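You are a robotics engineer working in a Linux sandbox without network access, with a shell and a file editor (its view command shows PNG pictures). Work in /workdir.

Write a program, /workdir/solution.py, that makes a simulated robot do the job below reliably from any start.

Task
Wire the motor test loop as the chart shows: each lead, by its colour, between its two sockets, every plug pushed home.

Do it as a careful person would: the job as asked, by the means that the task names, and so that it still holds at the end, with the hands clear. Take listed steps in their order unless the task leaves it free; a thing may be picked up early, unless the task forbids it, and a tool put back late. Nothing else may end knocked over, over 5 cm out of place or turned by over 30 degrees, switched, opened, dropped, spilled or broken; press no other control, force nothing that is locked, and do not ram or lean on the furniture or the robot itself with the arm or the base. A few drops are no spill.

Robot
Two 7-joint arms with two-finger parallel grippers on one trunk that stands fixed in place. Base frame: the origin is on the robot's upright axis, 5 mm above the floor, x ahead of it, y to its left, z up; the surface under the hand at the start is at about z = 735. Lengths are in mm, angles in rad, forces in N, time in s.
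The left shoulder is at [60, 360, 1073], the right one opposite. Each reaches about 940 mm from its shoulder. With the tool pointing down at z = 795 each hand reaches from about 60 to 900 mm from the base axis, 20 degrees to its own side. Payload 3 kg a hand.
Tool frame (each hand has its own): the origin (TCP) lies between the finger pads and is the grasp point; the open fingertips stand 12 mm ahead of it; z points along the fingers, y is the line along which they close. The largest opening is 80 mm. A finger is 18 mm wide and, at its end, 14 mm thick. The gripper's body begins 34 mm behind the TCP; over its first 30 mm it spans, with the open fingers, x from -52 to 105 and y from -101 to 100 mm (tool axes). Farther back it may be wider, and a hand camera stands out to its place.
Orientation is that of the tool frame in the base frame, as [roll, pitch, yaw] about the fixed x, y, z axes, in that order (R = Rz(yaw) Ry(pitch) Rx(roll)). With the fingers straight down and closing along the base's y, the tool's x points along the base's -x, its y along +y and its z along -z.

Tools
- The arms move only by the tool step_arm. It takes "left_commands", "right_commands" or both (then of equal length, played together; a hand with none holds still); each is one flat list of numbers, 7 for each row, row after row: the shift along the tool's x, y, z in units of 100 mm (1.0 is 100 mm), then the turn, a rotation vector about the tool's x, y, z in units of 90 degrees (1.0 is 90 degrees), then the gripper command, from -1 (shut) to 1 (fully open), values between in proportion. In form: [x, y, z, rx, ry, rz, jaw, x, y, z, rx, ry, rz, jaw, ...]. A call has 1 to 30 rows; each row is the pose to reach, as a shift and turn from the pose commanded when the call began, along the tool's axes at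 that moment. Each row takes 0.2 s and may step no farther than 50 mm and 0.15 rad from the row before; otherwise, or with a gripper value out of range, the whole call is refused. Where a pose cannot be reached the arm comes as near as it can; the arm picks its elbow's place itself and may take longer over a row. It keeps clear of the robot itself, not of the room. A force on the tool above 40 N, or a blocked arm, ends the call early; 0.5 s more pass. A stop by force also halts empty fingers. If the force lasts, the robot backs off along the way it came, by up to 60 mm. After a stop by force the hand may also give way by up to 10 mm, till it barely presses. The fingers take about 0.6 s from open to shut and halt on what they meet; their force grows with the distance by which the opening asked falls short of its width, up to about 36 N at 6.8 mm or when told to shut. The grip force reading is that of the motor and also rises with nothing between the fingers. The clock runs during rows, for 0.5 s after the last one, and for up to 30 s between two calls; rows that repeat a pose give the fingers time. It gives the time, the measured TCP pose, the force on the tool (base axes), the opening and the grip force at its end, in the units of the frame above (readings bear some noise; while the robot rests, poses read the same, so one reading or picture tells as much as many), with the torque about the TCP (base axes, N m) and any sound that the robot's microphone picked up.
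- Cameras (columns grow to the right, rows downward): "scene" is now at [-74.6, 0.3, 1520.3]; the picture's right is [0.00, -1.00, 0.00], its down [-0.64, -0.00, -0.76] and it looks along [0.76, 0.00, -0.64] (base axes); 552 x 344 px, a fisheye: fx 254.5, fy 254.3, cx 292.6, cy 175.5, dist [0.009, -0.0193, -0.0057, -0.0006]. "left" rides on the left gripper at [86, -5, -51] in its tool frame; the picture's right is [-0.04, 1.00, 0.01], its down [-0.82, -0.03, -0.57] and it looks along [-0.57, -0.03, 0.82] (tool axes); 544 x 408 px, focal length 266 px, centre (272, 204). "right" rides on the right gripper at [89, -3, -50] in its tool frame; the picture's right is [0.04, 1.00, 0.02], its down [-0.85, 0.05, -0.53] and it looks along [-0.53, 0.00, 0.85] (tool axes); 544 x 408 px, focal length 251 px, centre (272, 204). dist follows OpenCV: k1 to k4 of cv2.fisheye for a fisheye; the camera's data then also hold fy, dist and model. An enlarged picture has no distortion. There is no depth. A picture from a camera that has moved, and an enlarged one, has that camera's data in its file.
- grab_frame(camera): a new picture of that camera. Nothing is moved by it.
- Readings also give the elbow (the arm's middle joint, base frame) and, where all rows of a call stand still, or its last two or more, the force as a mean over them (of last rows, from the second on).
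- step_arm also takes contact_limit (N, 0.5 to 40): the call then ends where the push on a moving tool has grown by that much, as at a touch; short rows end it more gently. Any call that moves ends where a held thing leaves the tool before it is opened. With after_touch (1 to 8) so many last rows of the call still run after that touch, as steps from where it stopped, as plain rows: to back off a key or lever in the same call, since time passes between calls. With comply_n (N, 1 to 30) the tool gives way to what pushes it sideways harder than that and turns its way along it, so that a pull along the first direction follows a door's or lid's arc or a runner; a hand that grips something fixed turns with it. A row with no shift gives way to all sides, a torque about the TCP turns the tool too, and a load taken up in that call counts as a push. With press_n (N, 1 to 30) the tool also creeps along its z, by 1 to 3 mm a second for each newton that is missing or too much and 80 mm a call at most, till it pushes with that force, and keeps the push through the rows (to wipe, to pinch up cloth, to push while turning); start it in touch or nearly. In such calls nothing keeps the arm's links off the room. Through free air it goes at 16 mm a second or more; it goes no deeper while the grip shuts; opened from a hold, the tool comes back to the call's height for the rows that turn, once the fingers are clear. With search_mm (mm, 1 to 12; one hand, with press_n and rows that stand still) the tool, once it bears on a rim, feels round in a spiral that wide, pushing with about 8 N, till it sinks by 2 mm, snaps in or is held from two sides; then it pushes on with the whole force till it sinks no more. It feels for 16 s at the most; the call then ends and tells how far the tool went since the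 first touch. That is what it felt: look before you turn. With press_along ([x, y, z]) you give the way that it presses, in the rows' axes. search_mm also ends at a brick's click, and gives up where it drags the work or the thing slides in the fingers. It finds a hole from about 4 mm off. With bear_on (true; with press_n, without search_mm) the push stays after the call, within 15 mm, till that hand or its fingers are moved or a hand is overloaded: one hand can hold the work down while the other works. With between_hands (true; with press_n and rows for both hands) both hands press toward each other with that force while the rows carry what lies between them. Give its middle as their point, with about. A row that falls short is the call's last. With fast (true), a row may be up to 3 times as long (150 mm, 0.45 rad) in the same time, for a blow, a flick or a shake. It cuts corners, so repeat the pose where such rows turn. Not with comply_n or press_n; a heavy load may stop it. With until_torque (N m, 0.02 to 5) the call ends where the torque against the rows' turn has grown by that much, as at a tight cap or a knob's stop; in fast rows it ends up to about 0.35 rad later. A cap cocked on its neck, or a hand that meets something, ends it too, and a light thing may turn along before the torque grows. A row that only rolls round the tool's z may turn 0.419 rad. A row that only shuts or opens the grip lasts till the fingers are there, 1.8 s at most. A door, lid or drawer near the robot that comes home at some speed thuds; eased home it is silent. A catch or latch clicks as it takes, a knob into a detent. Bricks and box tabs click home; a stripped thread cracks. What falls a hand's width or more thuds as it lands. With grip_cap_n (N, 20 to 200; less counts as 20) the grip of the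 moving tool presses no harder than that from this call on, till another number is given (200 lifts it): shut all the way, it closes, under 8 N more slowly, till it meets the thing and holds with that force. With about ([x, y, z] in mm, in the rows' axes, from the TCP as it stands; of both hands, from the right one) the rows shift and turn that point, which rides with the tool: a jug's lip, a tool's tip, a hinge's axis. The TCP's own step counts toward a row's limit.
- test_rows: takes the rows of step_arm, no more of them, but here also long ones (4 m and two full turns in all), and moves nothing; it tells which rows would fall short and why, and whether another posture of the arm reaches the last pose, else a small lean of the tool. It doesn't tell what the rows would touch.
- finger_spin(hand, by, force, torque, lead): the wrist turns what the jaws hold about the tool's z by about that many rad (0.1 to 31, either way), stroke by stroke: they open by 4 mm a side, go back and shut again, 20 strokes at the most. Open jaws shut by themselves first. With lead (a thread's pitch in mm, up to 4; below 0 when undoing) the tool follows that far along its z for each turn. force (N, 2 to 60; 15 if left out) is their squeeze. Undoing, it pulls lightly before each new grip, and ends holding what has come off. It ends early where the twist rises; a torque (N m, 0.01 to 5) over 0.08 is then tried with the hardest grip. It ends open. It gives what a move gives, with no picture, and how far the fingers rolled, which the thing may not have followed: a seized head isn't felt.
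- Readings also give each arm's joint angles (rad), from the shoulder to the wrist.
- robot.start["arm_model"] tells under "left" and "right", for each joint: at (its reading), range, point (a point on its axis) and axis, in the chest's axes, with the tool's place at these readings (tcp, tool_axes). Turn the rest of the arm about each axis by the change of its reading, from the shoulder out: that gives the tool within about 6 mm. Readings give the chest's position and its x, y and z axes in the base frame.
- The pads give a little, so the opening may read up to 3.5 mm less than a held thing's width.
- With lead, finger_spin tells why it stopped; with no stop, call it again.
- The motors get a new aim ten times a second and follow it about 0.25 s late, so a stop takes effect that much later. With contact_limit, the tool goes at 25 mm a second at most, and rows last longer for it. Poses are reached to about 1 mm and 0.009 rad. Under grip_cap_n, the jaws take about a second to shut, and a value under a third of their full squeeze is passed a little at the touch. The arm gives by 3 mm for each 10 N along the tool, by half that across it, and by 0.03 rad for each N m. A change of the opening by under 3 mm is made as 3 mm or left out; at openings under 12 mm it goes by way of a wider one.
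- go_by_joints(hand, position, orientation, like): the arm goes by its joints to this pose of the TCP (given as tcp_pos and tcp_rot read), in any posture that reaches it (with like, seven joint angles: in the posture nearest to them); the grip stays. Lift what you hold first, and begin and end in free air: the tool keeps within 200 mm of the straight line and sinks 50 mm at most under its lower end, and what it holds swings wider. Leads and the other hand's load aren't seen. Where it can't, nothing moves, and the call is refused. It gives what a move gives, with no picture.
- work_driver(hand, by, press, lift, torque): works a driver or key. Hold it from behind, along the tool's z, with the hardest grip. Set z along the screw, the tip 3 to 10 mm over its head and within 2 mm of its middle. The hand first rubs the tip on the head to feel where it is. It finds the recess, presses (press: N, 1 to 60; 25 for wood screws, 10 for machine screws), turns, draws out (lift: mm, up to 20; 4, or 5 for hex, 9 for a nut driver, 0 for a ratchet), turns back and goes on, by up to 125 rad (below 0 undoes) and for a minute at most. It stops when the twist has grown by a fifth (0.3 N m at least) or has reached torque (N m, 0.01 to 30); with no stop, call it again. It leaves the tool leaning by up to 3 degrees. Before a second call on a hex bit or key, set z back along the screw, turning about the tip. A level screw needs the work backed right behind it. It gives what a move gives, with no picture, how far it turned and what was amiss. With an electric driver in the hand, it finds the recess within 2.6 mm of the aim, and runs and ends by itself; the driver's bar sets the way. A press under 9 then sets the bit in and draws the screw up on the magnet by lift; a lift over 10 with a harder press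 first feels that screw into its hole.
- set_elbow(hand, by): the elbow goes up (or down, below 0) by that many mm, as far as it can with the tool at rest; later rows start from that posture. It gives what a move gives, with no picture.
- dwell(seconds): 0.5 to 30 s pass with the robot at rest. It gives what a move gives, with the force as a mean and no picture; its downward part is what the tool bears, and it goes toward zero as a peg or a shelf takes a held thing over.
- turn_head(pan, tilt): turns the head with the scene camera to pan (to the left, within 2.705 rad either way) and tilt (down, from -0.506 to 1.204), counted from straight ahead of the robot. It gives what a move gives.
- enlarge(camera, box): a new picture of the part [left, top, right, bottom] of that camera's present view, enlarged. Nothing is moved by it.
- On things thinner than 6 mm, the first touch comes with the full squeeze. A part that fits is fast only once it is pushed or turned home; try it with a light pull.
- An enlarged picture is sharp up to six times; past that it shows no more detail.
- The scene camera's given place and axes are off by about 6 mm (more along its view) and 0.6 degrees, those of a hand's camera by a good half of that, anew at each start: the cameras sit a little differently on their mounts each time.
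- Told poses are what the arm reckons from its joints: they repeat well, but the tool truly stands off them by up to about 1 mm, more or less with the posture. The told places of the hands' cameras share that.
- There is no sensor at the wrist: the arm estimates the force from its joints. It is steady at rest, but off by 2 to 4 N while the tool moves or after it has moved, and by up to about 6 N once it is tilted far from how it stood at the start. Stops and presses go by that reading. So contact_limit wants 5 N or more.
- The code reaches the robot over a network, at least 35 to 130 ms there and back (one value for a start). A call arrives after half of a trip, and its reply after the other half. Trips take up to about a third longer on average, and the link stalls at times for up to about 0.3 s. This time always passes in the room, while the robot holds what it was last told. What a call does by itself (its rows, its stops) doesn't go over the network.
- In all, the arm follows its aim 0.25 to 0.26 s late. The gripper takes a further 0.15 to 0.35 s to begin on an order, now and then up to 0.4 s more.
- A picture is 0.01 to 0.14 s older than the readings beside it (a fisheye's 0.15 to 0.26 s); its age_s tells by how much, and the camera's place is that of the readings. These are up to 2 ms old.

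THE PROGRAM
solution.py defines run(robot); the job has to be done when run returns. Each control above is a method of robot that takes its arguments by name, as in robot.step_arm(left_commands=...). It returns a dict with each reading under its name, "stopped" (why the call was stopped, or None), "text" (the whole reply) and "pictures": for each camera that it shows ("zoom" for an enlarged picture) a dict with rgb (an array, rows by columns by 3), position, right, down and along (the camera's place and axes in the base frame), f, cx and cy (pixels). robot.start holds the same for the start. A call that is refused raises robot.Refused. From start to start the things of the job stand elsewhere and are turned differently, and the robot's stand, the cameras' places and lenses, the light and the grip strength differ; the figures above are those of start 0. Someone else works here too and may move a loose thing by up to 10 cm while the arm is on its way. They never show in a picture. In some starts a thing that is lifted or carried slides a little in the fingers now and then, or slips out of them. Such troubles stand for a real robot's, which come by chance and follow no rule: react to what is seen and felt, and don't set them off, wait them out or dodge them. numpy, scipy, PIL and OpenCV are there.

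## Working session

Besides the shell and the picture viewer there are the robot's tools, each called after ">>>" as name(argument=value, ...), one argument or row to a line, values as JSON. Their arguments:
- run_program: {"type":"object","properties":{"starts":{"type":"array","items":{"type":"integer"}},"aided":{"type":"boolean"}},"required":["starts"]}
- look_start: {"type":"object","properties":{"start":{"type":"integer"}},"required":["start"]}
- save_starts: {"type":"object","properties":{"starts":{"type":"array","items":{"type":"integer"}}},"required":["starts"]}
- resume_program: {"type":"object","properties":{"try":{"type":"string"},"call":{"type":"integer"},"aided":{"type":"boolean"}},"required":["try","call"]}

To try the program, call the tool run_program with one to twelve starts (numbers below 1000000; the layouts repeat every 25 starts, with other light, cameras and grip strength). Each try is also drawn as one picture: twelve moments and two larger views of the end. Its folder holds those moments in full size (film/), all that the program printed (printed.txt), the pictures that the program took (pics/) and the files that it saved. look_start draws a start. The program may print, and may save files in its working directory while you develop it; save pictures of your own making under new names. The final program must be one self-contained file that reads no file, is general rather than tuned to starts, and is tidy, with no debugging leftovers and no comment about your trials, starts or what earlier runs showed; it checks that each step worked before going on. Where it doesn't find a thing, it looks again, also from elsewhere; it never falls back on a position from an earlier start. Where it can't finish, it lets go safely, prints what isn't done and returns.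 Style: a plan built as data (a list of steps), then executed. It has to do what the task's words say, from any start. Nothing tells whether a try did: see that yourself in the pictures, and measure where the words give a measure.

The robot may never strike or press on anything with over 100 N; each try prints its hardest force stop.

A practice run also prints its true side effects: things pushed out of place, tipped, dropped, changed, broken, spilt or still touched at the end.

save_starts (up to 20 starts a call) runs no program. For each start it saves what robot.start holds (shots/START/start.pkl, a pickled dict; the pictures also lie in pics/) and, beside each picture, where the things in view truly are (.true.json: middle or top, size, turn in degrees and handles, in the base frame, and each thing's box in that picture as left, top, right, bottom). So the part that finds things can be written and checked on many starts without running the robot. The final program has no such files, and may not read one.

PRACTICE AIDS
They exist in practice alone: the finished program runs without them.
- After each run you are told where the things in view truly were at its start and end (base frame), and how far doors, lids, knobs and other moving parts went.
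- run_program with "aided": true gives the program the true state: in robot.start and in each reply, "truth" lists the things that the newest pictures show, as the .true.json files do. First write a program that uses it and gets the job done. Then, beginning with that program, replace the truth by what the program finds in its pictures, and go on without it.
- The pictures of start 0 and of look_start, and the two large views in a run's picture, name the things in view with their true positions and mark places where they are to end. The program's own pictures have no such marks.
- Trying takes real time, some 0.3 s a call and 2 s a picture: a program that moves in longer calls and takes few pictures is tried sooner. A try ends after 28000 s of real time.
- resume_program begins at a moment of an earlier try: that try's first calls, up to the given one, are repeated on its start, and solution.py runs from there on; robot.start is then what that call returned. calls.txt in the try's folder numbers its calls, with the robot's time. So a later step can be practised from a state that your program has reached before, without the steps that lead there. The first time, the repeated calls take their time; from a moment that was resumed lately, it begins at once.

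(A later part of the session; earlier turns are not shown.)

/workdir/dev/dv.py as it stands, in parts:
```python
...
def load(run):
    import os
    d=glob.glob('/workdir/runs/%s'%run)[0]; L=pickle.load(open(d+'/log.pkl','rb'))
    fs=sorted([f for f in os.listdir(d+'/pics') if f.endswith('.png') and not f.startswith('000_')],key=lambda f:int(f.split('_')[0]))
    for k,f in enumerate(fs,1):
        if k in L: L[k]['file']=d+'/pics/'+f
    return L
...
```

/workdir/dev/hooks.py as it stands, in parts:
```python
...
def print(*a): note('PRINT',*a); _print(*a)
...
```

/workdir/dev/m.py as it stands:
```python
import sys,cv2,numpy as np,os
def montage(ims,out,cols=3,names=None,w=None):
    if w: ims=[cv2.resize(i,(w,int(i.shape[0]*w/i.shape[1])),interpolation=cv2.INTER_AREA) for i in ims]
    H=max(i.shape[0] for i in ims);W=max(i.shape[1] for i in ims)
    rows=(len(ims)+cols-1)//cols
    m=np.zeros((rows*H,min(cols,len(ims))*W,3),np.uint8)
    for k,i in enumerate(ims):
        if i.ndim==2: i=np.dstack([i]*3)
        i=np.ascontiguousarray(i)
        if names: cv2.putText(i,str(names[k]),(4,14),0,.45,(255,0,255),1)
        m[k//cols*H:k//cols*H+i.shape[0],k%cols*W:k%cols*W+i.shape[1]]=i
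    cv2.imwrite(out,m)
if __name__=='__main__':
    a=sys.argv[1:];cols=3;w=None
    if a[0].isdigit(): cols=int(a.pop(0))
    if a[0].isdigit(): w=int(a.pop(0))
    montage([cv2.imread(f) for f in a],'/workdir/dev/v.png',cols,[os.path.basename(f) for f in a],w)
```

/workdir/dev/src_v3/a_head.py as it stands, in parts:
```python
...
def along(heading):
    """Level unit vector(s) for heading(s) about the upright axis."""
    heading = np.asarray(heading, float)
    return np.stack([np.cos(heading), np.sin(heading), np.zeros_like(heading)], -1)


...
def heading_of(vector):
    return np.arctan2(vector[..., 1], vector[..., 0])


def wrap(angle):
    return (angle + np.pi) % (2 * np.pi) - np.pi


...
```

```bash
cd /workdir && cat dev/tr.sh; grep -n "does not go in" runs/040_start74/trace.txt; wc -l runs/040_start74/trace.txt; tail -130 runs/040_start74/trace.txt | cut -c1-230
```

```text
#!/bin/bash
# tr.sh run [from call] [to call]
awk -v a=${2:-0} -v b=${3:-99999} '$1+0>=a && $1+0<=b' /workdir/runs/$1/trace.txt | sed 's/, /,/g; s/  */ /g; s/the force on the tool changed by as much as was asked; the commanded pose.*{/SNAG {/; s/the right tool went since the first touch/went/; s/the left tool went since the first touch/went/' | cut -c1-170
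109:619 1003 PRINT blue lead: the plug does not go in; trying again
135 runs/040_start74/trace.txt
106  124    saw [([-27, -160], -107, 0.95), ([-96, 279], 144, 0.8)] [[-97, 282, 5, 90], [-26, -161, 5, 90]]
109  128    do p51 green L at [-88, 276] lead 146 hand 146 tilt 0 op 22 front 19 cost 0.0/3.7 -> lay [-218, 379] 120
115  138    took rise -0.4 op 9.4 grip 37
132  161 == p55 green L at [-217, 375] lead 122 hand 142 tilt 44 op 28 front 17 cost 1.2/2.7 -> socket 6 top [-103, 280] land [-135, -190] -14
132  161    saw [([-35, -62], -85, 0.95), ([-220, 380], 121, 0.91)] [[-219, 382, 5, 90], [-33, -63, 5, 90]]
135  165    do p56 green L at [-214, 376] lead 122 hand 142 tilt 44 op 28 front 17 cost 1.2/2.7 -> socket 6 top [-103, 280] land [-135, -190] -14
141  174    took rise -1.0 op 9.4 grip 37
154  223    insert p59 True nose -2.2 pitch 0/[0] rest-0 |-5.9,0.1,0.6
156  228    push True c8.6,-0.1,0.1 c8.3,-0.0,-0.2
160  233    seat p60 6 True -0.2 [[-10, -106, 33, 91], [-137, -240, 5, 90]]
167  238 == p63 green R at [-146, -235] lead -26 hand -26 tilt 30 op 22 front 19 cost 0.0/0.0 -> socket 9
167  238    saw [([-139, -239], -25, 0.87)] [[-10, -106, 33, 91], [-137, -240, 5, 90]]
170  242    do p64 green R at [-146, -235] lead -27 hand -27 tilt 30 op 22 front 19 cost 0.0/0.0 -> socket 9
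176  252    took rise -0.4 op 9.4 grip 37
181  258    sight p67 tilt 30 1.6 pitch 13/[13]
202  296    insert p67 False nose 1.6 pitch 13/[13] rest2 |-12.7,0.1,-1.0 c-12.5,-0.0,-1.3 |-12.6,-0.0,-3.5 c-12.4,-0.4,-4.3 |-8.4,0.1,1.4 c-7.3,0.5,1.6 p-7.2,0.5,1.6 p-7.2,0.4,0.9 p-7.1,0.3,0.5 p-7.1,0.3,0.4 p-7.1,0.3,0.4 p-7.1,0
204  297    sight p68 tilt 30 1.6 pitch 14/[15]
218  319    insert p68 False nose 1.6 pitch 14/[15] rest3 |-12.3,0.4,-1.5 c-12.1,0.7,-1.8 |-12.2,1.8,-1.5 c-12.0,1.9,-2.4 |-11.9,-2.2,-1.9 c-11.7,-1.9,-2.6
220  320    sight p69 tilt 30 1.1 pitch 24/[22]
220  320 PRINT green lead: the plug does not sit well in the fingers; trying again
237  339 == p73 green R at [-174, -327] lead -51 hand -51 tilt 30 op 22 front 19 cost 0.0/0.0 -> socket 9
237  339    saw [([-169, -333], -51, 0.89)] [[-10, -106, 33, 90], [-167, -335, 5, 90]]
240  343    do p74 green R at [-173, -327] lead -54 hand -54 tilt 30 op 22 front 19 cost 0.0/0.0 -> socket 9
246  352    took rise -0.5 op 9.4 grip 37
256  367    insert p77 True nose 0.7 pitch -1/[0] rest0 |-12.9,0.3,-0.3 c-6.3,0.3,0.2
258  373    push True c7.6,0.1,0.7 c7.5,-0.2,0.6
262  378    seat p78 9 True -0.3 [[-10, -106, 33, 90], [-11, -284, 33, 90]]
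269  383 == p81 black L at [-132, 99] lead 94 hand 94 tilt 44 op 15 front 76 cost 3.6/7.2 -> lay [-215, 380] 100
269  383    saw [([-130, 157], 83, 0.91), ([-77, -318], -94, 0.83)] [[-127, 157, 5, 90], [-74, -317, 5, 90]]
272  388    do p82 black L at [-129, 91] lead 97 hand 97 tilt 30 op 15 front 84 cost 2.5/6.1 -> lay [-230, 379] 120
278  398    took rise -0.7 op 1.4 grip 37
294  424 == p86 black L at [-223, 367] lead 111 hand 111 tilt 30 op 22 front 19 cost 0.0/0.6 -> socket 4 top [-103, 280] land [-85, 120] 13
294  424    saw [([-226, 374], 110, 0.97), ([-80, -81], -77, 0.83)] [[-224, 376, 5, 90], [-77, -80, 5, 90]]
297  428    do p87 black L at [-220, 367] lead 112 hand 112 tilt 30 op 22 front 19 cost 0.0/0.6 -> socket 4 top [-103, 280] land [-85, 120] 13
303  439    took rise -0.5 op 9.4 grip 37
316  483    insert p90 True nose 0.2 pitch 1/[0] rest0 |-12.5,0.2,0.3 c-3.9,0.4,0.4
318  488    push True c5.4,-0.0,-0.1 c5.3,0.3,-0.1
322  493    seat p91 4 True -0.0 [[-10, 23, 33, 90], [-73, 43, 6, 89]]
329  499 == p94 black L at [-82, 46] lead -29 hand -29 tilt 30 op 22 front 19 cost 0.0/0.0 -> socket 0
329  499    saw [([-75, 43], -28, 0.79)] [[-10, 23, 33, 90], [-73, 43, 6, 89]]
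332  503    do p95 black L at [-81, 46] lead -31 hand -31 tilt 30 op 22 front 19 cost 0.0/0.0 -> socket 0
338  513    took rise -0.2 op 9.4 grip 37
348  534    insert p98 True nose -0.3 pitch -1/[-2] rest0 |-9.4,0.0,0.2 c-5.2,0.1,0.3
350  540    push True c6.3,-0.6,0.0 c6.2,-0.4,0.1
354  546    seat p99 0 True 0.2 [[-10, 23, 33, 90], [-10, 284, 33, 90]]
361  552 == p102 yellow L at [-222, 261] lead 72 hand 72 tilt 30 op 22 front 19 cost 0.0/1.1 -> socket 2 top [-103, 260] land [-215, 50] -31
361  552    saw [([-219, 268], 71, 0.93), ([-177, -189], -112, 0.92)] [[-217, 269, 5, 90], [-176, -191, 5, 90]]
364  555    do p103 yellow L at [-220, 260] lead 74 hand 74 tilt 30 op 22 front 19 cost 0.0/1.1 -> socket 2 top [-103, 260] land [-215, 50] -31
370  565    took rise -0.6 op 9.4 grip 37
382  609    insert p106 True nose 0.1 pitch 3/[2] rest0 |-13.5,-0.6,0.4 c-6.6,-0.0,1.0
384  614    push True c7.5,0.3,0.0 c7.4,0.2,-0.3
388  619    seat p107 2 True -0.5 [[-10, 153, 33, 90], [-229, 24, 5, 90]]
395  624 == p110 yellow R at [-238, 29] lead -29 hand -29 tilt 30 op 22 front 19 cost 0.0/0.0 -> socket 7
395  624    saw [([-231, 25], -28, 0.92)] [[-10, 153, 33, 90], [-229, 24, 5, 90]]
398  629    do p111 yellow R at [-237, 29] lead -30 hand -30 tilt 30 op 22 front 19 cost 0.0/0.0 -> socket 7
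404  641    took rise -0.5 op 9.4 grip 37
413  662    insert p114 True nose 1.3 pitch 0/[0] rest0 |-3.9,-0.2,0.6
415  667    push True c5.2,0.2,0.3 c5.3,-0.0,0.3
419  671    seat p115 7 True -0.2 [[-10, 153, 33, 90], [-10, -153, 33, 90]]
426  677 == p118 red L at [-237, -262] lead -100 hand -80 tilt 30 op 28 front 17 cost 1.3/1.6 -> socket 3 top [-103, -120] land [-215, 340] 54
426  677    saw [([-238, -268], -99, 0.95), ([-145, 208], 79, 0.9)] [[-143, 210, 5, 90], [-237, -269, 5, 90]]
430  684    do p119 red L at [-235, -263] lead -100 hand -80 tilt 30 op 28 front 17 cost 1.4/1.6 -> socket 3 top [-103, -120] land [-215, 340] 54
436  694    took rise 0.8 op 9.4 grip 36
457  755    insert p122 True nose -2.2 pitch 2/[1] rest0 |-13.7,-0.9,-0.8 c-13.7,-0.7,0.4 |-14.0,0.0,-2.2 c-13.9,-0.3,-2.4 |-5.8,0.1,2.0
459  761    push True c7.4,-0.4,-0.7 c7.3,-0.3,-0.8
463  766    seat p123 3 True -0.0 [[-220, 392, 5, 90], [-10, 106, 33, 90]]
470  771 == p126 red L at [-227, 384] lead 60 hand 60 tilt 30 op 22 front 19 cost 0.0/0.0 -> socket 1
470  771    saw [([-223, 391], 59, 0.93)] [[-220, 392, 5, 90], [-10, 106, 33, 90]]
473  774    do p127 red L at [-225, 385] lead 62 hand 62 tilt 30 op 22 front 19 cost 0.0/0.0 -> socket 1
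479  784    took rise -0.5 op 9.4 grip 37
489  804    insert p130 True nose 0.2 pitch 0/[0] rest0 |-12.5,-0.1,0.1 c-7.1,0.3,0.7
491  809    push True c8.6,-0.2,0.2 c8.5,0.0,0.1
495  814    seat p131 1 True -0.0 [[-10, 237, 33, 90], [-10, 106, 33, 90]]
502  819 == p134 blue R at [-95, -241] lead -99 hand -54 tilt 0 op 38 front 65 cost 1.1/4.9 -> lay [-242, -271] -120
502  819    saw [([-110, -291], -106, 0.92), ([-212, 147], 133, 0.91)] [[-213, 148, 5, 90], [-110, -293, 5, 90]]
505  824    do p135 blue R at [-96, -246] lead -103 hand -128 tilt -15 op 25 front 60 cost 0.9/4.6 -> lay [-242, -271] -120
511  836    took rise -0.5 op 1.8 grip 37
527  857 == p139 blue R at [-245, -253] lead -168 hand -168 tilt 30 op 22 front 19 cost 0.0/0.7 -> socket 5 top [-103, -250] land [-105, -210] -26
527  857    saw [([-204, 154], 124, 0.9), ([-253, -255], -167, 0.87)] [[-204, 156, 5, 90], [-255, -256, 5, 90]]
530  860    do p140 blue R at [-246, -254] lead -168 hand -168 tilt 30 op 22 front 19 cost 0.0/0.7 -> socket 5 top [-103, -250] land [-105, -210] -26
536  870    took rise -0.3 op 9.4 grip 37
549  913    insert p143 True nose 0.9 pitch 3/[2] rest0 |-13.7,0.4,1.0 c-5.8,1.0,1.5
551  919    push True c6.6,-0.8,0.4 c6.5,-1.3,0.5
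555  924    seat p144 5 True -0.5 [[-10, -23, 33, 90]]
562  929 == p147 blue R at [-145, -226] lead -5 hand 15 tilt 30 op 28 front 17 cost 1.0/1.0 -> socket 8
562  929    saw [([-139, -227], -4, 0.88)] [[-10, -23, 33, 90]]
565  934    do p148 blue R at [-145, -227] lead -4 hand 16 tilt 30 op 28 front 17 cost 0.6/0.6 -> socket 8
571  944    took rise -0.5 op 9.4 grip 37
580  955   reply  {'right hand out of reach, approached as far as the arm can': 'row 4 (row 4: joint 5, 6 at its end (1 is at the shoulder); short by 3.0 mm and 0.0 rad)'} [0.0, 1.6, -1.3] 9.4
581  956   reply  {'right hand out of reach, approached as far as the arm can': 'row 1 (row 1: joint 5, 6 at its end (1 is at the shoulder); short by 0.0 mm and 0.0 rad)'} [-0.6, 1.5, -1.2] 9.4
584  959   reply  {'right hand out of reach, approached as far as the arm can': 'row 6 (row 6: joint 5, 6 at its end (1 is at the shoulder); short by 4.0 mm and 0.0 rad)'} [-0.1, 0.9, -3.0] 9.4
585  960   reply  {'right hand out of reach, approached as far as the arm can': 'row 1 (row 1: joint 5, 6 at its end (1 is at the shoulder); short by 0.0 mm and 0.0 rad)'} [-0.1, 0.8, -3.5] 9.4
588  964   reply  {'right hand out of reach, approached as far as the arm can': 'row 5 (row 5: joint 5, 6 at its end (1 is at the shoulder); short by 4.0 mm and 0.0 rad)'} [-0.7, 2.1, -2.4] 9.4
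589  965   reply  {'right hand out of reach, approached as far as the arm can': 'row 1 (row 1: joint 5, 6 at its end (1 is at the shoulder); short by 0.0 mm and 0.0 rad)'} [-0.9, 1.1, -1.7] 9.4
590  966    insert p151 False nose -1.0 pitch 0/[0] rest0 |-16.5,-0.1,1.8 c-15.6,-0.3,2.6 |-15.9,-0.3,-0.2 c-14.6,-0.7,0.7 |-16.3,-0.7,5.1 c-14.2,-1.3,6.3
596  973   reply  {'right hand out of reach, approached as far as the arm can': 'row 7 (row 7: joint 5, 6 at its end (1 is at the shoulder); short by 4.0 mm and 0.0 rad)'} [-2.5, 0.7, -3.8] 9.4
597  974   reply  {'right hand out of reach, approached as far as the arm can': 'row 1 (row 1: joint 5, 6 at its end (1 is at the shoulder); short by 0.0 mm and 0.0 rad)'} [-6.3, 1.7, -4.9] 9.4
600  978   reply  {'right hand out of reach, approached as far as the arm can': 'row 5 (row 5: joint 5, 6 at its end (1 is at the shoulder); short by 3.0 mm and 0.0 rad)'} [0.2, 0.5, -2.3] 9.4
601  978   reply  {'right hand out of reach, approached as far as the arm can': 'row 1 (row 1: joint 5, 6 at its end (1 is at the shoulder); short by 0.0 mm and 0.0 rad)'} [-1.6, 0.5, -2.8] 9.4
604  983   reply 8 (right hand): the force on the tool changed by as much as was asked; the commanded pose now l {'right hand out of reach, approached as far as the arm can': 'row 7 (row 7: joint 5, 6 at its end (1 is at the shoul
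605  983   reply  {'right hand out of reach, approached as far as the arm can': 'row 1 (row 1: joint 5, 6 at its end (1 is at the shoulder); short by 0.0 mm and 0.0 rad)'} [-8.8, 0.1, -1.5] 9.4
606  984    insert p152 False nose -1.2 pitch -1/[0] rest0 |-13.3,-0.1,2.5 c-13.1,-0.2,2.9 |-13.9,1.3,1.3 c-13.5,0.9,3.1 |-14.0,-2.4,1.6 c-14.0,-2.1,0.5
618 1002    insert p153 False nose -1.2 pitch -2/[-1] rest0 |-14.0,-0.5,-4.1 c-13.9,-0.2,-4.0 |-14.0,-0.2,3.7 c-13.9,0.0,4.0
619 1003 PRINT blue lead: the plug does not go in; trying again
628 1016   reply  {'right hand out of reach, approached as far as the arm can': 'row 1 (row 1: joint 5, 6 at its end (1 is at the shoulder); short by 18.0 mm and 0.0 rad)'} [1.5, 1.3, -2.3] 75.6
630 1016   reply  {'right hand out of reach, approached as far as the arm can': 'row 1 (row 1: joint 5, 6 at its end (1 is at the shoulder); short by 18.0 mm and 0.0 rad)'} [-0.7, 0.2, -1.3] 75.6
631 1017   reply  {'right hand out of reach, approached as far as the arm can': 'row 1 (row 1: joint 5, 6 at its end (1 is at the shoulder); short by 26.0 mm and 0.0 rad)'} [0.3, 0.3, -2.4] 75.6
632 1018   reply  {'right hand out of reach, approached as far as the arm can': 'row 1 (row 1: joint 5, 6 at its end (1 is at the shoulder); short by 30.0 mm and 0.017 rad)'} [-0.4, 1.0, -2.0] 75.6
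632 1018 PRINT Could not plug in an end: the right arm cannot get clear
633 1019   reply  {'right hand out of reach, approached as far as the arm can': 'row 1 (row 1: joint 5, 6 at its end (1 is at the shoulder); short by 28.0 mm and 0.017 rad)'} [0.6, 1.1, -2.2] 75.6
634 1019   reply  {'right hand out of reach, approached as far as the arm can': 'row 1 (row 1: joint 5, 6 at its end (1 is at the shoulder); short by 27.0 mm and 0.017 rad)'} [0.2, 1.0, -3.2] 75.6
635 1020   reply  {'right hand out of reach, approached as far as the arm can': 'row 1 (row 1: joint 5, 6 at its end (1 is at the shoulder); short by 26.0 mm and 0.017 rad)'} [-0.5, 0.6, -2.4] 75.6
635 1020 PRINT Could not plug in an end: the right arm cannot get clear
636 1021   reply  {'right hand out of reach, approached as far as the arm can': 'row 1 (row 1: joint 5, 6 at its end (1 is at the shoulder); short by 25.0 mm and 0.017 rad)'} [0.1, 1.4, -1.6] 75.6
637 1022   reply  {'right hand out of reach, approached as far as the arm can': 'row 1 (row 1: joint 5, 6 at its end (1 is at the shoulder); short by 24.0 mm and 0.017 rad)'} [-0.4, 1.8, -1.7] 75.6
638 1022   reply  {'right hand out of reach, approached as far as the arm can': 'row 1 (row 1: joint 5, 6 at its end (1 is at the shoulder); short by 23.0 mm and 0.017 rad)'} [-0.5, 1.5, -2.3] 75.6
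638 1022 PRINT Could not plug in an end: the right arm cannot get clear
639 1023   reply  {'right hand out of reach, approached as far as the arm can': 'row 1 (row 1: joint 5, 6 at its end (1 is at the shoulder); short by 22.0 mm and 0.017 rad)'} [-0.3, 1.6, -2.5] 75.6
640 1024   reply  {'right hand out of reach, approached as far as the arm can': 'row 1 (row 1: joint 5, 6 at its end (1 is at the shoulder); short by 22.0 mm and 0.017 rad)'} [0.2, 1.7, -2.1] 75.6
641 1024   reply  {'right hand out of reach, approached as far as the arm can': 'row 1 (row 1: joint 5, 6 at its end (1 is at the shoulder); short by 20.0 mm and 0.017 rad)'} [0.0, 1.8, -2.0] 75.6
641 1024 PRINT Could not plug in an end: the right arm cannot get clear
642 1025   reply  {'right hand out of reach, approached as far as the arm can': 'row 1 (row 1: joint 5, 6 at its end (1 is at the shoulder); short by 19.0 mm and 0.017 rad)'} [0.7, 1.9, -0.8] 75.6
643 1026   reply  {'right hand out of reach, approached as far as the arm can': 'row 1 (row 1: joint 5, 6 at its end (1 is at the shoulder); short by 18.0 mm and 0.017 rad)'} [1.0, 1.6, -2.2] 75.6
644 1027   reply  {'right hand out of reach, approached as far as the arm can': 'row 1 (row 1: joint 5, 6 at its end (1 is at the shoulder); short by 36.0 mm and 0.0 rad)'} [-0.5, 0.2, -2.2] 75.6
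644 1027 PRINT Could not plug in an end: the right arm cannot get clear
645 1028   reply  {'right hand out of reach, approached as far as the arm can': 'row 1 (row 1: joint 5, 6 at its end (1 is at the shoulder); short by 33.0 mm and 0.0 rad)'} [1.3, 0.9, -2.1] 75.6
646 1028   reply  {'right hand out of reach, approached as far as the arm can': 'row 1 (row 1: joint 5, 6 at its end (1 is at the shoulder); short by 30.0 mm and 0.0 rad)'} [0.4, 0.9, -1.8] 75.6
647 1029   reply  {'right hand out of reach, approached as far as the arm can': 'row 1 (row 1: joint 5, 6 at its end (1 is at the shoulder); short by 28.0 mm and 0.0 rad)'} [-0.4, 1.9, -2.2] 75.6
648 1034 PRINT Not done: the blue lead(s).
648 1034 real time 1484
```

View /workdir/runs/040_start74/film.png

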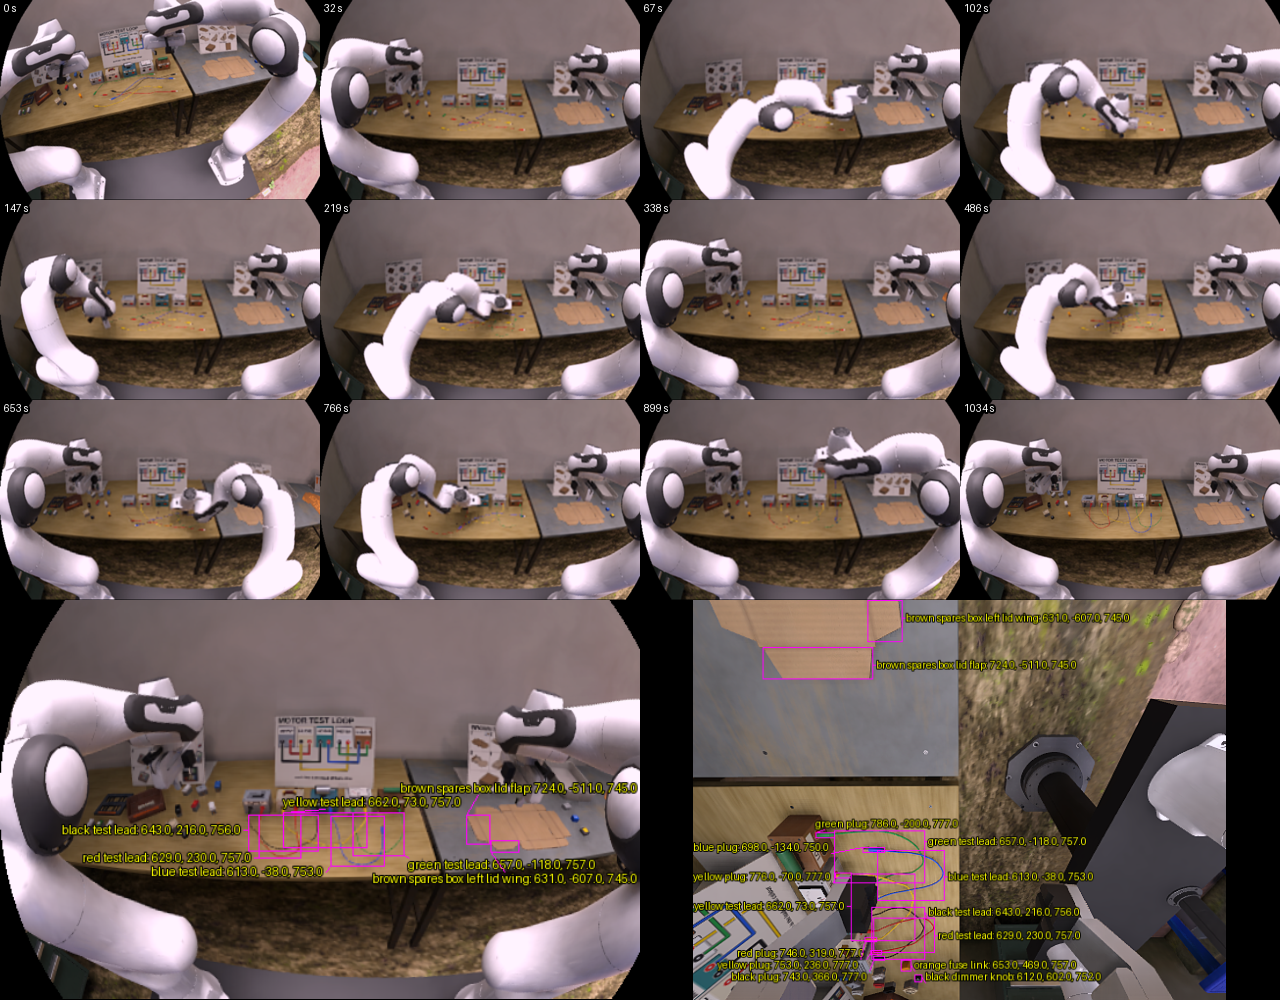

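```bash
cd /workdir && cat dev/hooks.py | head -60; sed -n '555,585p;618,650p' runs/040_start74/calls.txt | cut -c1-220; ls runs/040_start74 | head -20; cat dev/dv.py
```

```text
# ---- development hooks
import pickle, time, traceback
_log={};_out=open('trace.txt','w');_T0=time.time();_S={'n':0,'truth':None,'clock':0,'ctx':'','pic':0}
_print=print
np.set_printoptions(precision=1,suppress=True,linewidth=200)
def note(*a): _print('%3d %4.0f'%(_S['n'],_S['clock']),*a,file=_out,flush=True)
def print(*a): note('PRINT',*a); _print(*a)
class _R:
    def __init__(s,r): s.r=r; s.start=r.start; s.Refused=r.Refused
    def __getattr__(s,name):
        def f(**kw):
            _S['n']+=1
            try: r=getattr(s.r,name)(**kw)
            except s.Refused as e: note('REFUSED',name,e); raise
            _S['truth']=r.get('truth'); _S['clock']=r.get('clock',_S['clock'])
            if name=='test_rows' and 'short' in r['text']: note('  test',r['text'][:130])
            if name=='step_arm':
                h='left' if 'left_commands' in kw else 'right'
                ex={k:v for k,v in r.items() if not k.startswith(('left_','right_','chest','head ','truth','pictures','text','clock','stopped','stops so','left joints','right joints'))}
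                st=r['stopped'] or ''
                if 'search_mm' in kw or (ex=={'heard':'snap'} and _S.get('home') is not None): pass
                elif ex or (st and ('as was asked' not in st or kw.get('contact_limit',0)>6)): note('  reply',st[15:110],ex,r[h+'_wrist_force'],r[h+'_opening'])
            for c,p in r['pictures'].items():
                _S['pic']+=1; j=_S.get('job'); cam=kw.get('camera')
                arm=[a for a in j.arms if a.name==cam] if j else []
                _log[_S['pic']]=dict({k:v for k,v in p.items() if k!='rgb'},file='%03d_%s.png'%(_S['pic'],c),cam=cam,ctx=_S['ctx'],truth=r.get('truth'),call=_S['n'],
                    **(dict(pose=(arm[0].position,arm[0].axes),opening=arm[0].opening,shift=arm[0].camera_shift) if arm else {}))
            return r
        return f
_NAMES={v:k for k,v in vars(Job).items() if callable(v)}
def _safe(f,*a):
    try: f(*a)
    except Exception: note('HOOK',traceback.format_exc())
def _wrap(cls,name,pre=None,post=None):
    if not hasattr(cls,name): return
    o=getattr(cls,name)
    def f(s,*a,**k):
        c=_S['ctx'];_S['ctx']=name if cls is Job else c
        if pre: _safe(pre,s,*a)
        try: r=o(s,*a,**k)
        finally: _S['ctx']=c
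        if post: _safe(post,s,r,*a)
        return r
    setattr(cls,name,f)
def _tp(j,colour): return [j.bench.local(o['centre']).round().astype(int).tolist()+[o['tilt']] for o in _S['truth'] or [] if o['name']==colour+' plug']
def _tr(j,t):
    if t is None: return 'none'
    g=t.grasp;b=j.bench;D=lambda a:int(round(np.degrees(a)));e=t.way[-1];X=lambda p:b.local(p)[:2].round().astype(int).tolist()
    if t.socket is not None:
        what='socket %d'%t.socket
        if len(t.way)>3: what+=' top %s land %s %d'%(X(t.way[2].position),X(t.way[3].position-OVERHANG*b.axes[0]),D(wrap(heading_of(t.way[-3].position-t.way[-2].position)-b.heading)))
    elif g.is_rake: what='rake to %s'%X(e.position)
    else: what='lay %s %d'%(X(e.position+(g.to_front-11)*along(e.heading-g.flip)),D(wrap(e.heading-g.flip-b.heading)))
    return '%s %s at %s lead %d hand %d tilt %d op %d front %.0f cost %.1f/%.1f -> %s'%(t.planner.lead.colour,g.arm.name[0].upper(),X(g.point),D(wrap(g.lead_heading-b.heading)),D(g.pose.heading-b.heading),D(g.pose.tilt),g.opening,g.to_front,g.cost,t.cost,what)
_PAL=np.array([(0,0,255),(0,230,255),(0,200,0),(255,80,0),(0,0,0),(170,170,170),(255,255,255),(90,60,90)],np.uint8)
def _map(j,m,*a):
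    im=_PAL[m.labels]; im[m.bulky]=(200,200,120); cv2.imwrite('map%03d.png'%_S['pic'],im[::-1,::-1]); _log['seated',_S['pic']]=list(j.seated); _log['leads',_S['pic']]=[(l.colour,l.sockets,list(l.seated),l.moved_last) for l in j.leads]
def _ms(j,r):
555 923.7 s enlarge
556 924.7 s step_arm
557 928.0 s step_arm
558 929.0 s go_by_joints
559 929.0 s enlarge
560 929.0 s enlarge
561 929.1 s enlarge
562 929.7 s test_rows
563 933.5 s step_arm
564 933.6 s enlarge
565 933.8 s test_rows
566 935.0 s step_arm
567 936.0 s step_arm
568 938.5 s step_arm
569 940.2 s step_arm
570 942.7 s step_arm
571 943.9 s step_arm
572 944.0 s enlarge
573 948.6 s step_arm
574 949.3 s step_arm
575 949.4 s enlarge
576 949.4 s enlarge
577 950.6 s step_arm
578 952.1 s step_arm
579 953.5 s step_arm
580 954.9 s step_arm
581 955.6 s step_arm
582 956.7 s step_arm
583 957.7 s step_arm
584 959.4 s step_arm
585 960.2 s step_arm
618 1001.9 s step_arm
619 1003.4 s step_arm
620 1003.5 s test_rows
621 1006.7 s step_arm
622 1007.5 s step_arm
623 1009.6 s step_arm
624 1010.8 s step_arm
625 1011.9 s step_arm
626 1013.2 s step_arm
627 1014.8 s step_arm
628 1015.5 s step_arm
629 1015.6 s grab_frame
630 1016.3 s step_arm
631 1017.1 s step_arm
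632 1017.8 s step_arm
633 1018.6 s step_arm
634 1019.3 s step_arm
635 1020.1 s step_arm
636 1020.8 s step_arm
637 1021.5 s step_arm
638 1022.3 s step_arm
639 1023.0 s step_arm
640 1023.8 s step_arm
641 1024.5 s step_arm
642 1025.4 s step_arm
643 1026.2 s step_arm
644 1026.9 s step_arm
645 1027.7 s step_arm
646 1028.4 s step_arm
647 1029.2 s step_arm
648 1033.7 s go_by_joints
calls.txt
film
film.png
log.pkl
map047.png
map050.png
map051.png
map055.png
map056.png
map063.png
map064.png
map073.png
map074.png
map081.png
map082.png
map086.png
map087.png
map094.png
map095.png
map102.png
import sys,pickle,time,glob;sys.path.insert(0,'/workdir/dev')
from m import montage
for f in sorted(glob.glob('/workdir/src/*.py')): exec(compile(open(f).read(),f,'exec'))
np.set_printoptions(precision=1,suppress=True,linewidth=200)
PAL=np.array([(0,0,255),(0,230,255),(0,200,0),(255,80,0),(0,0,0),(170,170,170),(255,255,255),(90,60,90)],np.uint8)
def draw(m,plugs=(),k=1):
    im=PAL[m.labels].copy(); im[m.bulky]=(200,200,120)
    im=cv2.resize(im,None,fx=k,fy=k,interpolation=cv2.INTER_NEAREST)
    for p in plugs:
        a,b=[tuple(int(v*k) for v in m.indices(m.seen_at(q))[::-1]) for q in(p.behind(28),p.behind(-14))]
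        cv2.arrowedLine(im,a,b,(255,0,255),1,tipLength=.2)
    return np.ascontiguousarray(im[::-1,::-1])
def load(run):
    import os
    d=glob.glob('/workdir/runs/%s'%run)[0]; L=pickle.load(open(d+'/log.pkl','rb'))
    fs=sorted([f for f in os.listdir(d+'/pics') if f.endswith('.png') and not f.startswith('000_')],key=lambda f:int(f.split('_')[0]))
    for k,f in enumerate(fs,1):
        if k in L: L[k]['file']=d+'/pics/'+f
    return L
def pic(L,k):
    if 'rgb' not in L[k]: L[k]['rgb']=cv2.imread(L[k]['file'])[...,::-1].copy()
    return L[k]
def bench_of(L):
    b=Bench(L['job']['sockets']); b.origin=L['job']['origin']; b.outline=L['job']['outline']; return b
def survey_of(L,k):
    b=bench_of(L); V=[View(pic(L,i),*L['job']['head']) for i in(k-2,k-1,k)]; seated=L['seated',k]
    plug=grid([-BARREL-CONE,0],[-7,7],[-7,7])@b.axes
    return b,V,TableMap(b,V,b.world(grid([-420,75],[-460,580],[0])),1.0,3.5,[b.sockets[s]+plug for s in seated]),seated
```

```bash
cd /workdir && ls runs/040_start74/pics | tail -5; cat $(ls runs/040_start74/pics/*.json | tail -1) | head -c 600; echo; awk '{d=$2-p;p=$2; if($4=="go_by_joints") printf "%d:%.1f ",$1,d}' runs/040_start74/calls.txt; echo; grep -l "out of reach" runs/0[2-4]*/trace.txt | while read f; do echo $f $(grep -c "out of reach" $f) $(grep -m1 "out of reach" $f | cut -c1-200); done; grep -h "  test" runs/0[34]*/trace.txt | cut -c1-200 | head -30; sed -n 60,110p dev/hooks.py; ls dev
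```

```text
647_zoom.png
663_zoom.json
663_zoom.png
685_right.json
685_right.png
{"position": [740.0, -139.0, 898.4], "right": [-0.2049, -0.9781, 0.0372], "down": [-0.9767, 0.2067, 0.0572], "along": [-0.0636, -0.0247, -0.9977], "f": 233.4, "cx": 272.0, "cy": 204.0, "age_s": 0.049}
3:1.4 6:1.4 30:1.8 46:0.8 67:1.4 83:0.8 94:0.8 102:0.8 128:0.9 163:1.0 233:1.0 265:1.0 290:0.7 325:1.3 357:1.9 391:0.8 422:1.0 466:1.3 498:1.0 523:0.8 558:1.0 648:4.5 
runs/020_start17/trace.txt 3 448 838 reply {'left hand out of reach, approached as far as the arm can': 'row 8 (row 8: joint 5, 6 at its end (1 is at the shoulder); short by 13.0 mm and 0.105 rad)'} [-0.1, -1.0, 0.2] 75.2
runs/022_start14/trace.txt 5 801 1219 reply {'left hand out of reach, approached as far as the arm can': 'row 2 (row 2: joint 5, 6 at its end (1 is at the shoulder); short by 25.0 mm and 0.122 rad)'} [-0.2, -0.7, 0.6] 74.9
runs/022_start16/trace.txt 3 549 918 reply {'right hand out of reach, approached as far as the arm can': 'row 6 (row 6: joint 5, 6 at its end (1 is at the shoulder); short by 7.0 mm and 0.07 rad)'} [-0.5, -0.5, -0.5] 60.2
runs/031_start16/trace.txt 5 307 593 reply {'left hand out of reach, approached as far as the arm can': 'row 3 (row 3: joint 5, 6 at its end (1 is at the shoulder); short by 14.0 mm and 0.0 rad)'} [0.3, 1.5, -1.1] 9.5
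runs/032_start22/trace.txt 1 292 547 reply {'left hand out of reach, approached as far as the arm can': "row 1 (row 1: the arm can't take that pose from this posture; short by 0.0 mm and 0.0 rad)"} [-25.2, -7.7, 0.9] 0.0
runs/033_start12/trace.txt 5 396 756 reply {'left hand out of reach, approached as far as the arm can': 'row 3 (row 3: joint 5, 6 at its end (1 is at the shoulder); short by 4.0 mm and 0.0 rad)'} [-0.2, -0.2, 1.0] 9.5
runs/040_start74/trace.txt 31 580 955 reply {'right hand out of reach, approached as far as the arm can': 'row 4 (row 4: joint 5, 6 at its end (1 is at the shoulder); short by 3.0 mm and 0.0 rad)'} [0.0, 1.6, -1.3] 9.4
220  433   test left hand would fall short: row 2 (row 2: the arm is stretched; short by 12.0 mm and 0.017 rad; another posture of the arm reaches
221  433   test left hand would fall short: row 2 (row 2: the arm is stretched; short by 12.0 mm and 0.017 rad; another posture of the arm reaches
225  438   test left hand would fall short: row 1 (row 1: the arm is stretched; short by 5.0 mm and 0.052 rad; another posture of the arm reaches 
226  438   test left hand would fall short: row 1 (row 1: the arm is stretched; short by 5.0 mm and 0.052 rad; another posture of the arm reaches 
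233  442   test left hand would fall short: row 2 (row 2: the arm is stretched; short by 10.0 mm and 0.017 rad; another posture of the arm reaches
234  442   test left hand would fall short: row 2 (row 2: the arm is stretched; short by 10.0 mm and 0.017 rad; another posture of the arm reaches
312  519   test left hand would fall short: row 4, 5, 6, 7 (row 4: joint 2, 7 at its end (1 is at the shoulder); short by 5.0 mm and 0.925 rad; an
313  519   test left hand would fall short: row 4, 5, 6, 7 (row 4: joint 2, 7 at its end (1 is at the shoulder); short by 5.0 mm and 0.925 rad; an
499  840   test right hand would fall short: row 7, 8, 9, 10 (row 7: joint 2, 7 at its end (1 is at the shoulder); short by 25.0 mm and 2.653 rad;
133  239   test right hand would fall short: row 7, 8, 9, 10, 11, 12, 13 (row 7: joint 7 at its end (1 is at the shoulder); short by 24.0 mm and 0
134  239   test right hand would fall short: row 7, 8, 9, 10, 11, 12, 13 (row 7: joint 7 at its end (1 is at the shoulder); short by 24.0 mm and 0
135  239   test right hand would fall short: row 7, 8, 9, 10, 11, 12, 13 (row 7: joint 7 at its end (1 is at the shoulder); short by 20.0 mm and 0
136  239   test right hand would fall short: row 7, 8, 9, 10, 11, 12 (row 7: joint 7 at its end (1 is at the shoulder); short by 20.0 mm and 0.454
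278  488   test left hand would fall short: row 7, 8, 9, 10 (row 7: joint 7 at its end (1 is at the shoulder); short by 34.0 mm and 2.251 rad; ano
215  329   test left hand would fall short: row 6, 7, 8, 9, 10, 11 (row 6: the arm is stretched; short by 63.0 mm and 0.436 rad; another posture o
238  356   test left hand would fall short: row 6, 7, 8, 9, 10, 11 (row 6: the arm is stretched; short by 63.0 mm and 0.436 rad; another posture o
239  356   test left hand would fall short: row 6, 7, 8, 9, 10, 11 (row 6: the arm is stretched; short by 63.0 mm and 0.436 rad; another posture o
463  836   test left hand would fall short: row 7, 8, 9, 10, 11, 12, 13 (row 7: joint 7 at its end (1 is at the shoulder); short by 10.0 mm and 0.
464  836   test left hand would fall short: row 7, 8, 9, 10, 11, 12, 13, 14 (row 7: joint 7 at its end (1 is at the shoulder); short by 9.0 mm and
465  836   test left hand would fall short: row 7, 8, 9, 10, 11, 12, 13 (row 7: joint 7 at its end (1 is at the shoulder); short by 9.0 mm and 0.3
477  848   test left hand would fall short: row 7, 8, 9, 10, 11, 12, 13, 14 (row 7: the arm is stretched; short by 78.0 mm and 3.334 rad; another 
478  848   test left hand would fall short: row 7, 8, 9, 10, 11, 12, 13 (row 7: the arm is stretched; short by 78.0 mm and 3.334 rad; another post
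479  848   test left hand would fall short: row 7, 8, 9, 10, 11, 12, 13 (row 7: joint 7 at its end (1 is at the shoulder); short by 11.0 mm and 0.
def _ms(j,r):
    note('sockets',j.bench.origin,round(np.degrees(j.bench.heading),1),'head',j.head.shift,np.degrees(j.head.turn),[a.camera_shift for a in j.arms],'true table',[o['foot_top_z'][0] for o in _S['truth'] or [] if 'plug' in o['name']][:2])
_wrap(Job,'__init__',None,lambda j,r,*a:_S.update(job=j))
_wrap(Job,'measure_sockets',None,_ms)
_wrap(Job,'read_chart',None,lambda j,r:note([(l.colour,l.sockets) for l in j.leads]))
_wrap(Job,'survey',None,_map);_wrap(Job,'look_closely',None,_map)
def _pl(j,t):
    p=t.planner; note('== p%d'%_S['pic'],_tr(j,t)); note('   saw',[(p.bench.local(q.behind(11))[:2].round().astype(int).tolist(),int(np.degrees(wrap(q.heading-p.bench.heading))),round(float(q.score),2)) for q in p.plugs],_tp(j,p.lead.colour))
_wrap(Job,'confirm',_pl,lambda j,r,t:note('   do p%d'%_S['pic'],_tr(j,r)))
_wrap(Job,'touch_down',None,lambda j,r,arm,p,o,d:(_S.update(rise=r),(d>3 or o==0 or r>1.5) and note('   touch %.1f op %.1f'%(r,arm.opening))))
_wrap(Arm,'set_opening',None,lambda a,r,o:o==0 and note('   took rise %.1f op %.1f grip %.0f'%(_S['rise'],a.opening,a.reply[a.name+'_grip_force'])))
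_send=Arm.send
def _snd(a,poses,**k):
    r=_send(a,poses,**k)
    if _S.get('home') is not None and k: _S['path'].append(('c' if 'comply_n' in k else 'p' if 'press_n' in k else '|')+'%.1f,%.1f,%.1f'%tuple(_S['job'].bench.axes@(a.position-_S['home'])))
    return r
Arm.send=_snd
_fp=fit_plug
def fit_plug(v,c,f,h,o,r):
    g=_fp(v,c,f,h,o,r); _S['fit']=None if g is None else round(float((g-f)@along(h))-5*(o is TAIL_OUTLINE),1); return g
_wrap(Job,'plug_in')
def _sp(r,h):
    arm=h.arm; tr=[o for o in _S['truth'] or [] if o['name']==h.colour+' plug' and length(o['centre']-arm.position)<30]
    _S['fit']='%s pitch %s/%s'%('None' if r is None else '%.1f'%((r[0]-h.front)@arm.axes.T@along(arm.heading)),r and round(np.degrees(arm.tilt-r[1])),[o['tilt']-90 for o in tr])
    if _S['ctx']=='suit_grip' and (r is None or abs(arm.tilt-r[1])>0.06 or (tr and abs(tr[0]['tilt']-90)>3)) or _S['ctx']=='plug_in' and (r is None or abs(arm.tilt-r[1])>0.2): note('   sight p%d tilt %.0f'%(_S['pic'],np.degrees(arm.tilt)),_S['fit'])
_o_sp=Job.sight_plug
def _w_sp(h):
    r=_o_sp(h); _safe(_sp,r,h); return r
Job.sight_plug=staticmethod(_w_sp)
_wrap(Job,'suit_grip')
_wrap(Job,'insert',lambda j,arm,home,p,a:_S.update(home=home.position,path=['rest%.0f'%np.degrees(p)]),lambda j,r,*a:(note('   insert p%d'%_S['pic'],r,'nose',_S['fit'],' '.join(_S['path'])),_S.update(home=None)))
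_wrap(Job,'check_seat',None,lambda j,r,l,n:note('   seat p%d'%_S['pic'],n,n in l.seated and l.seated[n].snapped,_S['fit'],_tp(j,l.colour)))
_wrap(Job,'push',lambda j,arm,s:_S.update(home=arm.position,path=[]),lambda j,r,*a:(note('   push',r,' '.join(_S['path'])),_S.update(home=None)))
_wrap(Job,'push_again',lambda j,arm,n,g:note('   PUSH HOME',n,g))
_wrap(Job,'inspect',lambda j:note('   INSPECT'))
PREPARATION=[replace(p,action=getattr(Job,_NAMES[p.action])) for p in PREPARATION]
_run=run
def run(robot):
    try: _run(_R(robot))
    except Exception as e: note(traceback.format_exc()); _print('CRASH',repr(e))
    finally:
        j=_S.get('job'); note('real time %.0f'%(time.time()-_T0))
        if j and j.bench: _log['job']=dict(sockets=j.bench.sockets,origin=j.bench.origin,outline=j.bench.outline,head=(j.head.shift,j.head.turn))
        pickle.dump(_log,open('log.pkl','wb'))
build.sh
dv.py
e1.py
e2.py
e20.py
e21.py
e3.py
e30.py
e4.py
e40.py
e41.py
e42.py
e43.py
e44.py
e45.py
e5.py
ed.py
hooks.py
lv.py
m.py
mont.py
p.py
scene0.png
scene1.png
scene2.png
src_v1
src_v2
src_v3
t1.py
t10.py
t11.py
t12.py
t13.py
t14.py
t15.py
t16.py
t17.py
t18.py
t19.py
t2.py
t20.py
t21.py
t22.py
t23.py
t24.py
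t25.py
t26.py
t3.py
t4.py
t5.py
t6.py
t7.py
t8.py
t9.py
tp.py
tr.sh
v.png
v2.png
x1.py
xlib.py
z.py
```

```bash
cd /workdir && python3 - <<'E'
import pickle,glob
s=pickle.load(open(sorted(glob.glob('shots/*/start.pkl'))[0],'rb'))
print(s['arm_model']['right'])
exec(open('dev/dv.py').read())
L=load('040_start74')
for k in range(140,156):
    if k in L and 'pose' in L[k]:
        p,a=L[k]['pose']; h=heading_of(a[:,1])+np.pi/2; print(k,L[k]['call'],L[k]['ctx'],p,np.degrees(wrap(h)).round(1),np.degrees(np.arctan2(a[:,2]@along(h),-a[2,2])).round(1))
print(L['job']['sockets'])
E
```

```text
{'at': [0.07278, -0.03927, 0.01763, 2.0382, 0.00244, 1.14197, 0.09198], 'range': [[-2.86234, 2.86234], [-1.72788, 1.72788], [-2.86234, 2.86234], [0.10472, 3.03687], [-2.86234, 2.86234], [-0.57596, 3.12414], [-3.64774, 2.07694]], 'point': [[60.0, -360.0, 0.0], [60.0, -360.0, 0.0], [47.6, -360.9, 315.8], [129.7, -353.5, 319.0], [511.8, -318.9, 234.6], [511.8, -318.9, 234.6], [599.5, -310.9, 127.7]], 'axis': [[0.0, 0.0, 1.0], [-0.0727, 0.9974, 0.0], [-0.0392, -0.0029, 0.9992], [-0.0902, 0.9959, -0.0007], [0.906, 0.0818, -0.4152], [-0.0892, 0.996, 0.0015], [0.0006, 0.0015, -1.0]], 'slides': [False, False, False, False, False, False, False], 'tcp': [599.5, -310.7, 27.7], 'tool_axes': [[-1.0, 0.0026, -0.0006], [0.0026, 1.0, 0.0015], [0.0006, 0.0015, -1.0]]}
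140 529 look_closely [ 591.4 -178.9  823. ] -163.6 30.2
141 537 suit_grip [ 550.4 -188.4  758.9] -163.9 30.0
142 543 plug_in [683.2  53.1 800.2] 4.4 30.2
143 544 plug_in [683.2  53.1 800.2] 4.4 30.2
144 555 check_seat [718.   54.2 831.7] 4.6 40.3
148 564 look_closely [ 606.  -164.3  822.7] 19.6 30.2
149 572 suit_grip [ 646.  -154.3  758.8] 21.0 30.0
150 575 plug_in [ 698.4 -159.5  801.2] 4.3 30.2
151 576 plug_in [ 698.4 -159.5  801.2] 4.3 30.2
152 592 plug_in [ 699.4 -159.2  800.6] 4.9 29.8
153 608 plug_in [ 701.6 -158.7  801.1] 4.2 30.3
154 629  [ 688.5 -128.6  807.2] -15.4 30.5
[[ 752.5  366.4  776.1]
 [ 756.   319.5  776.6]
 [ 762.7  236.8  776.2]
 [ 766.4  189.8  776.6]
 [ 772.7  107.2  776.1]
 [ 776.4   60.   775.6]
 [ 782.9  -22.2  776.3]
 [ 786.5  -69.4  776.2]
 [ 792.8 -151.9  776.9]
 [ 796.4 -198.7  777. ]]
```

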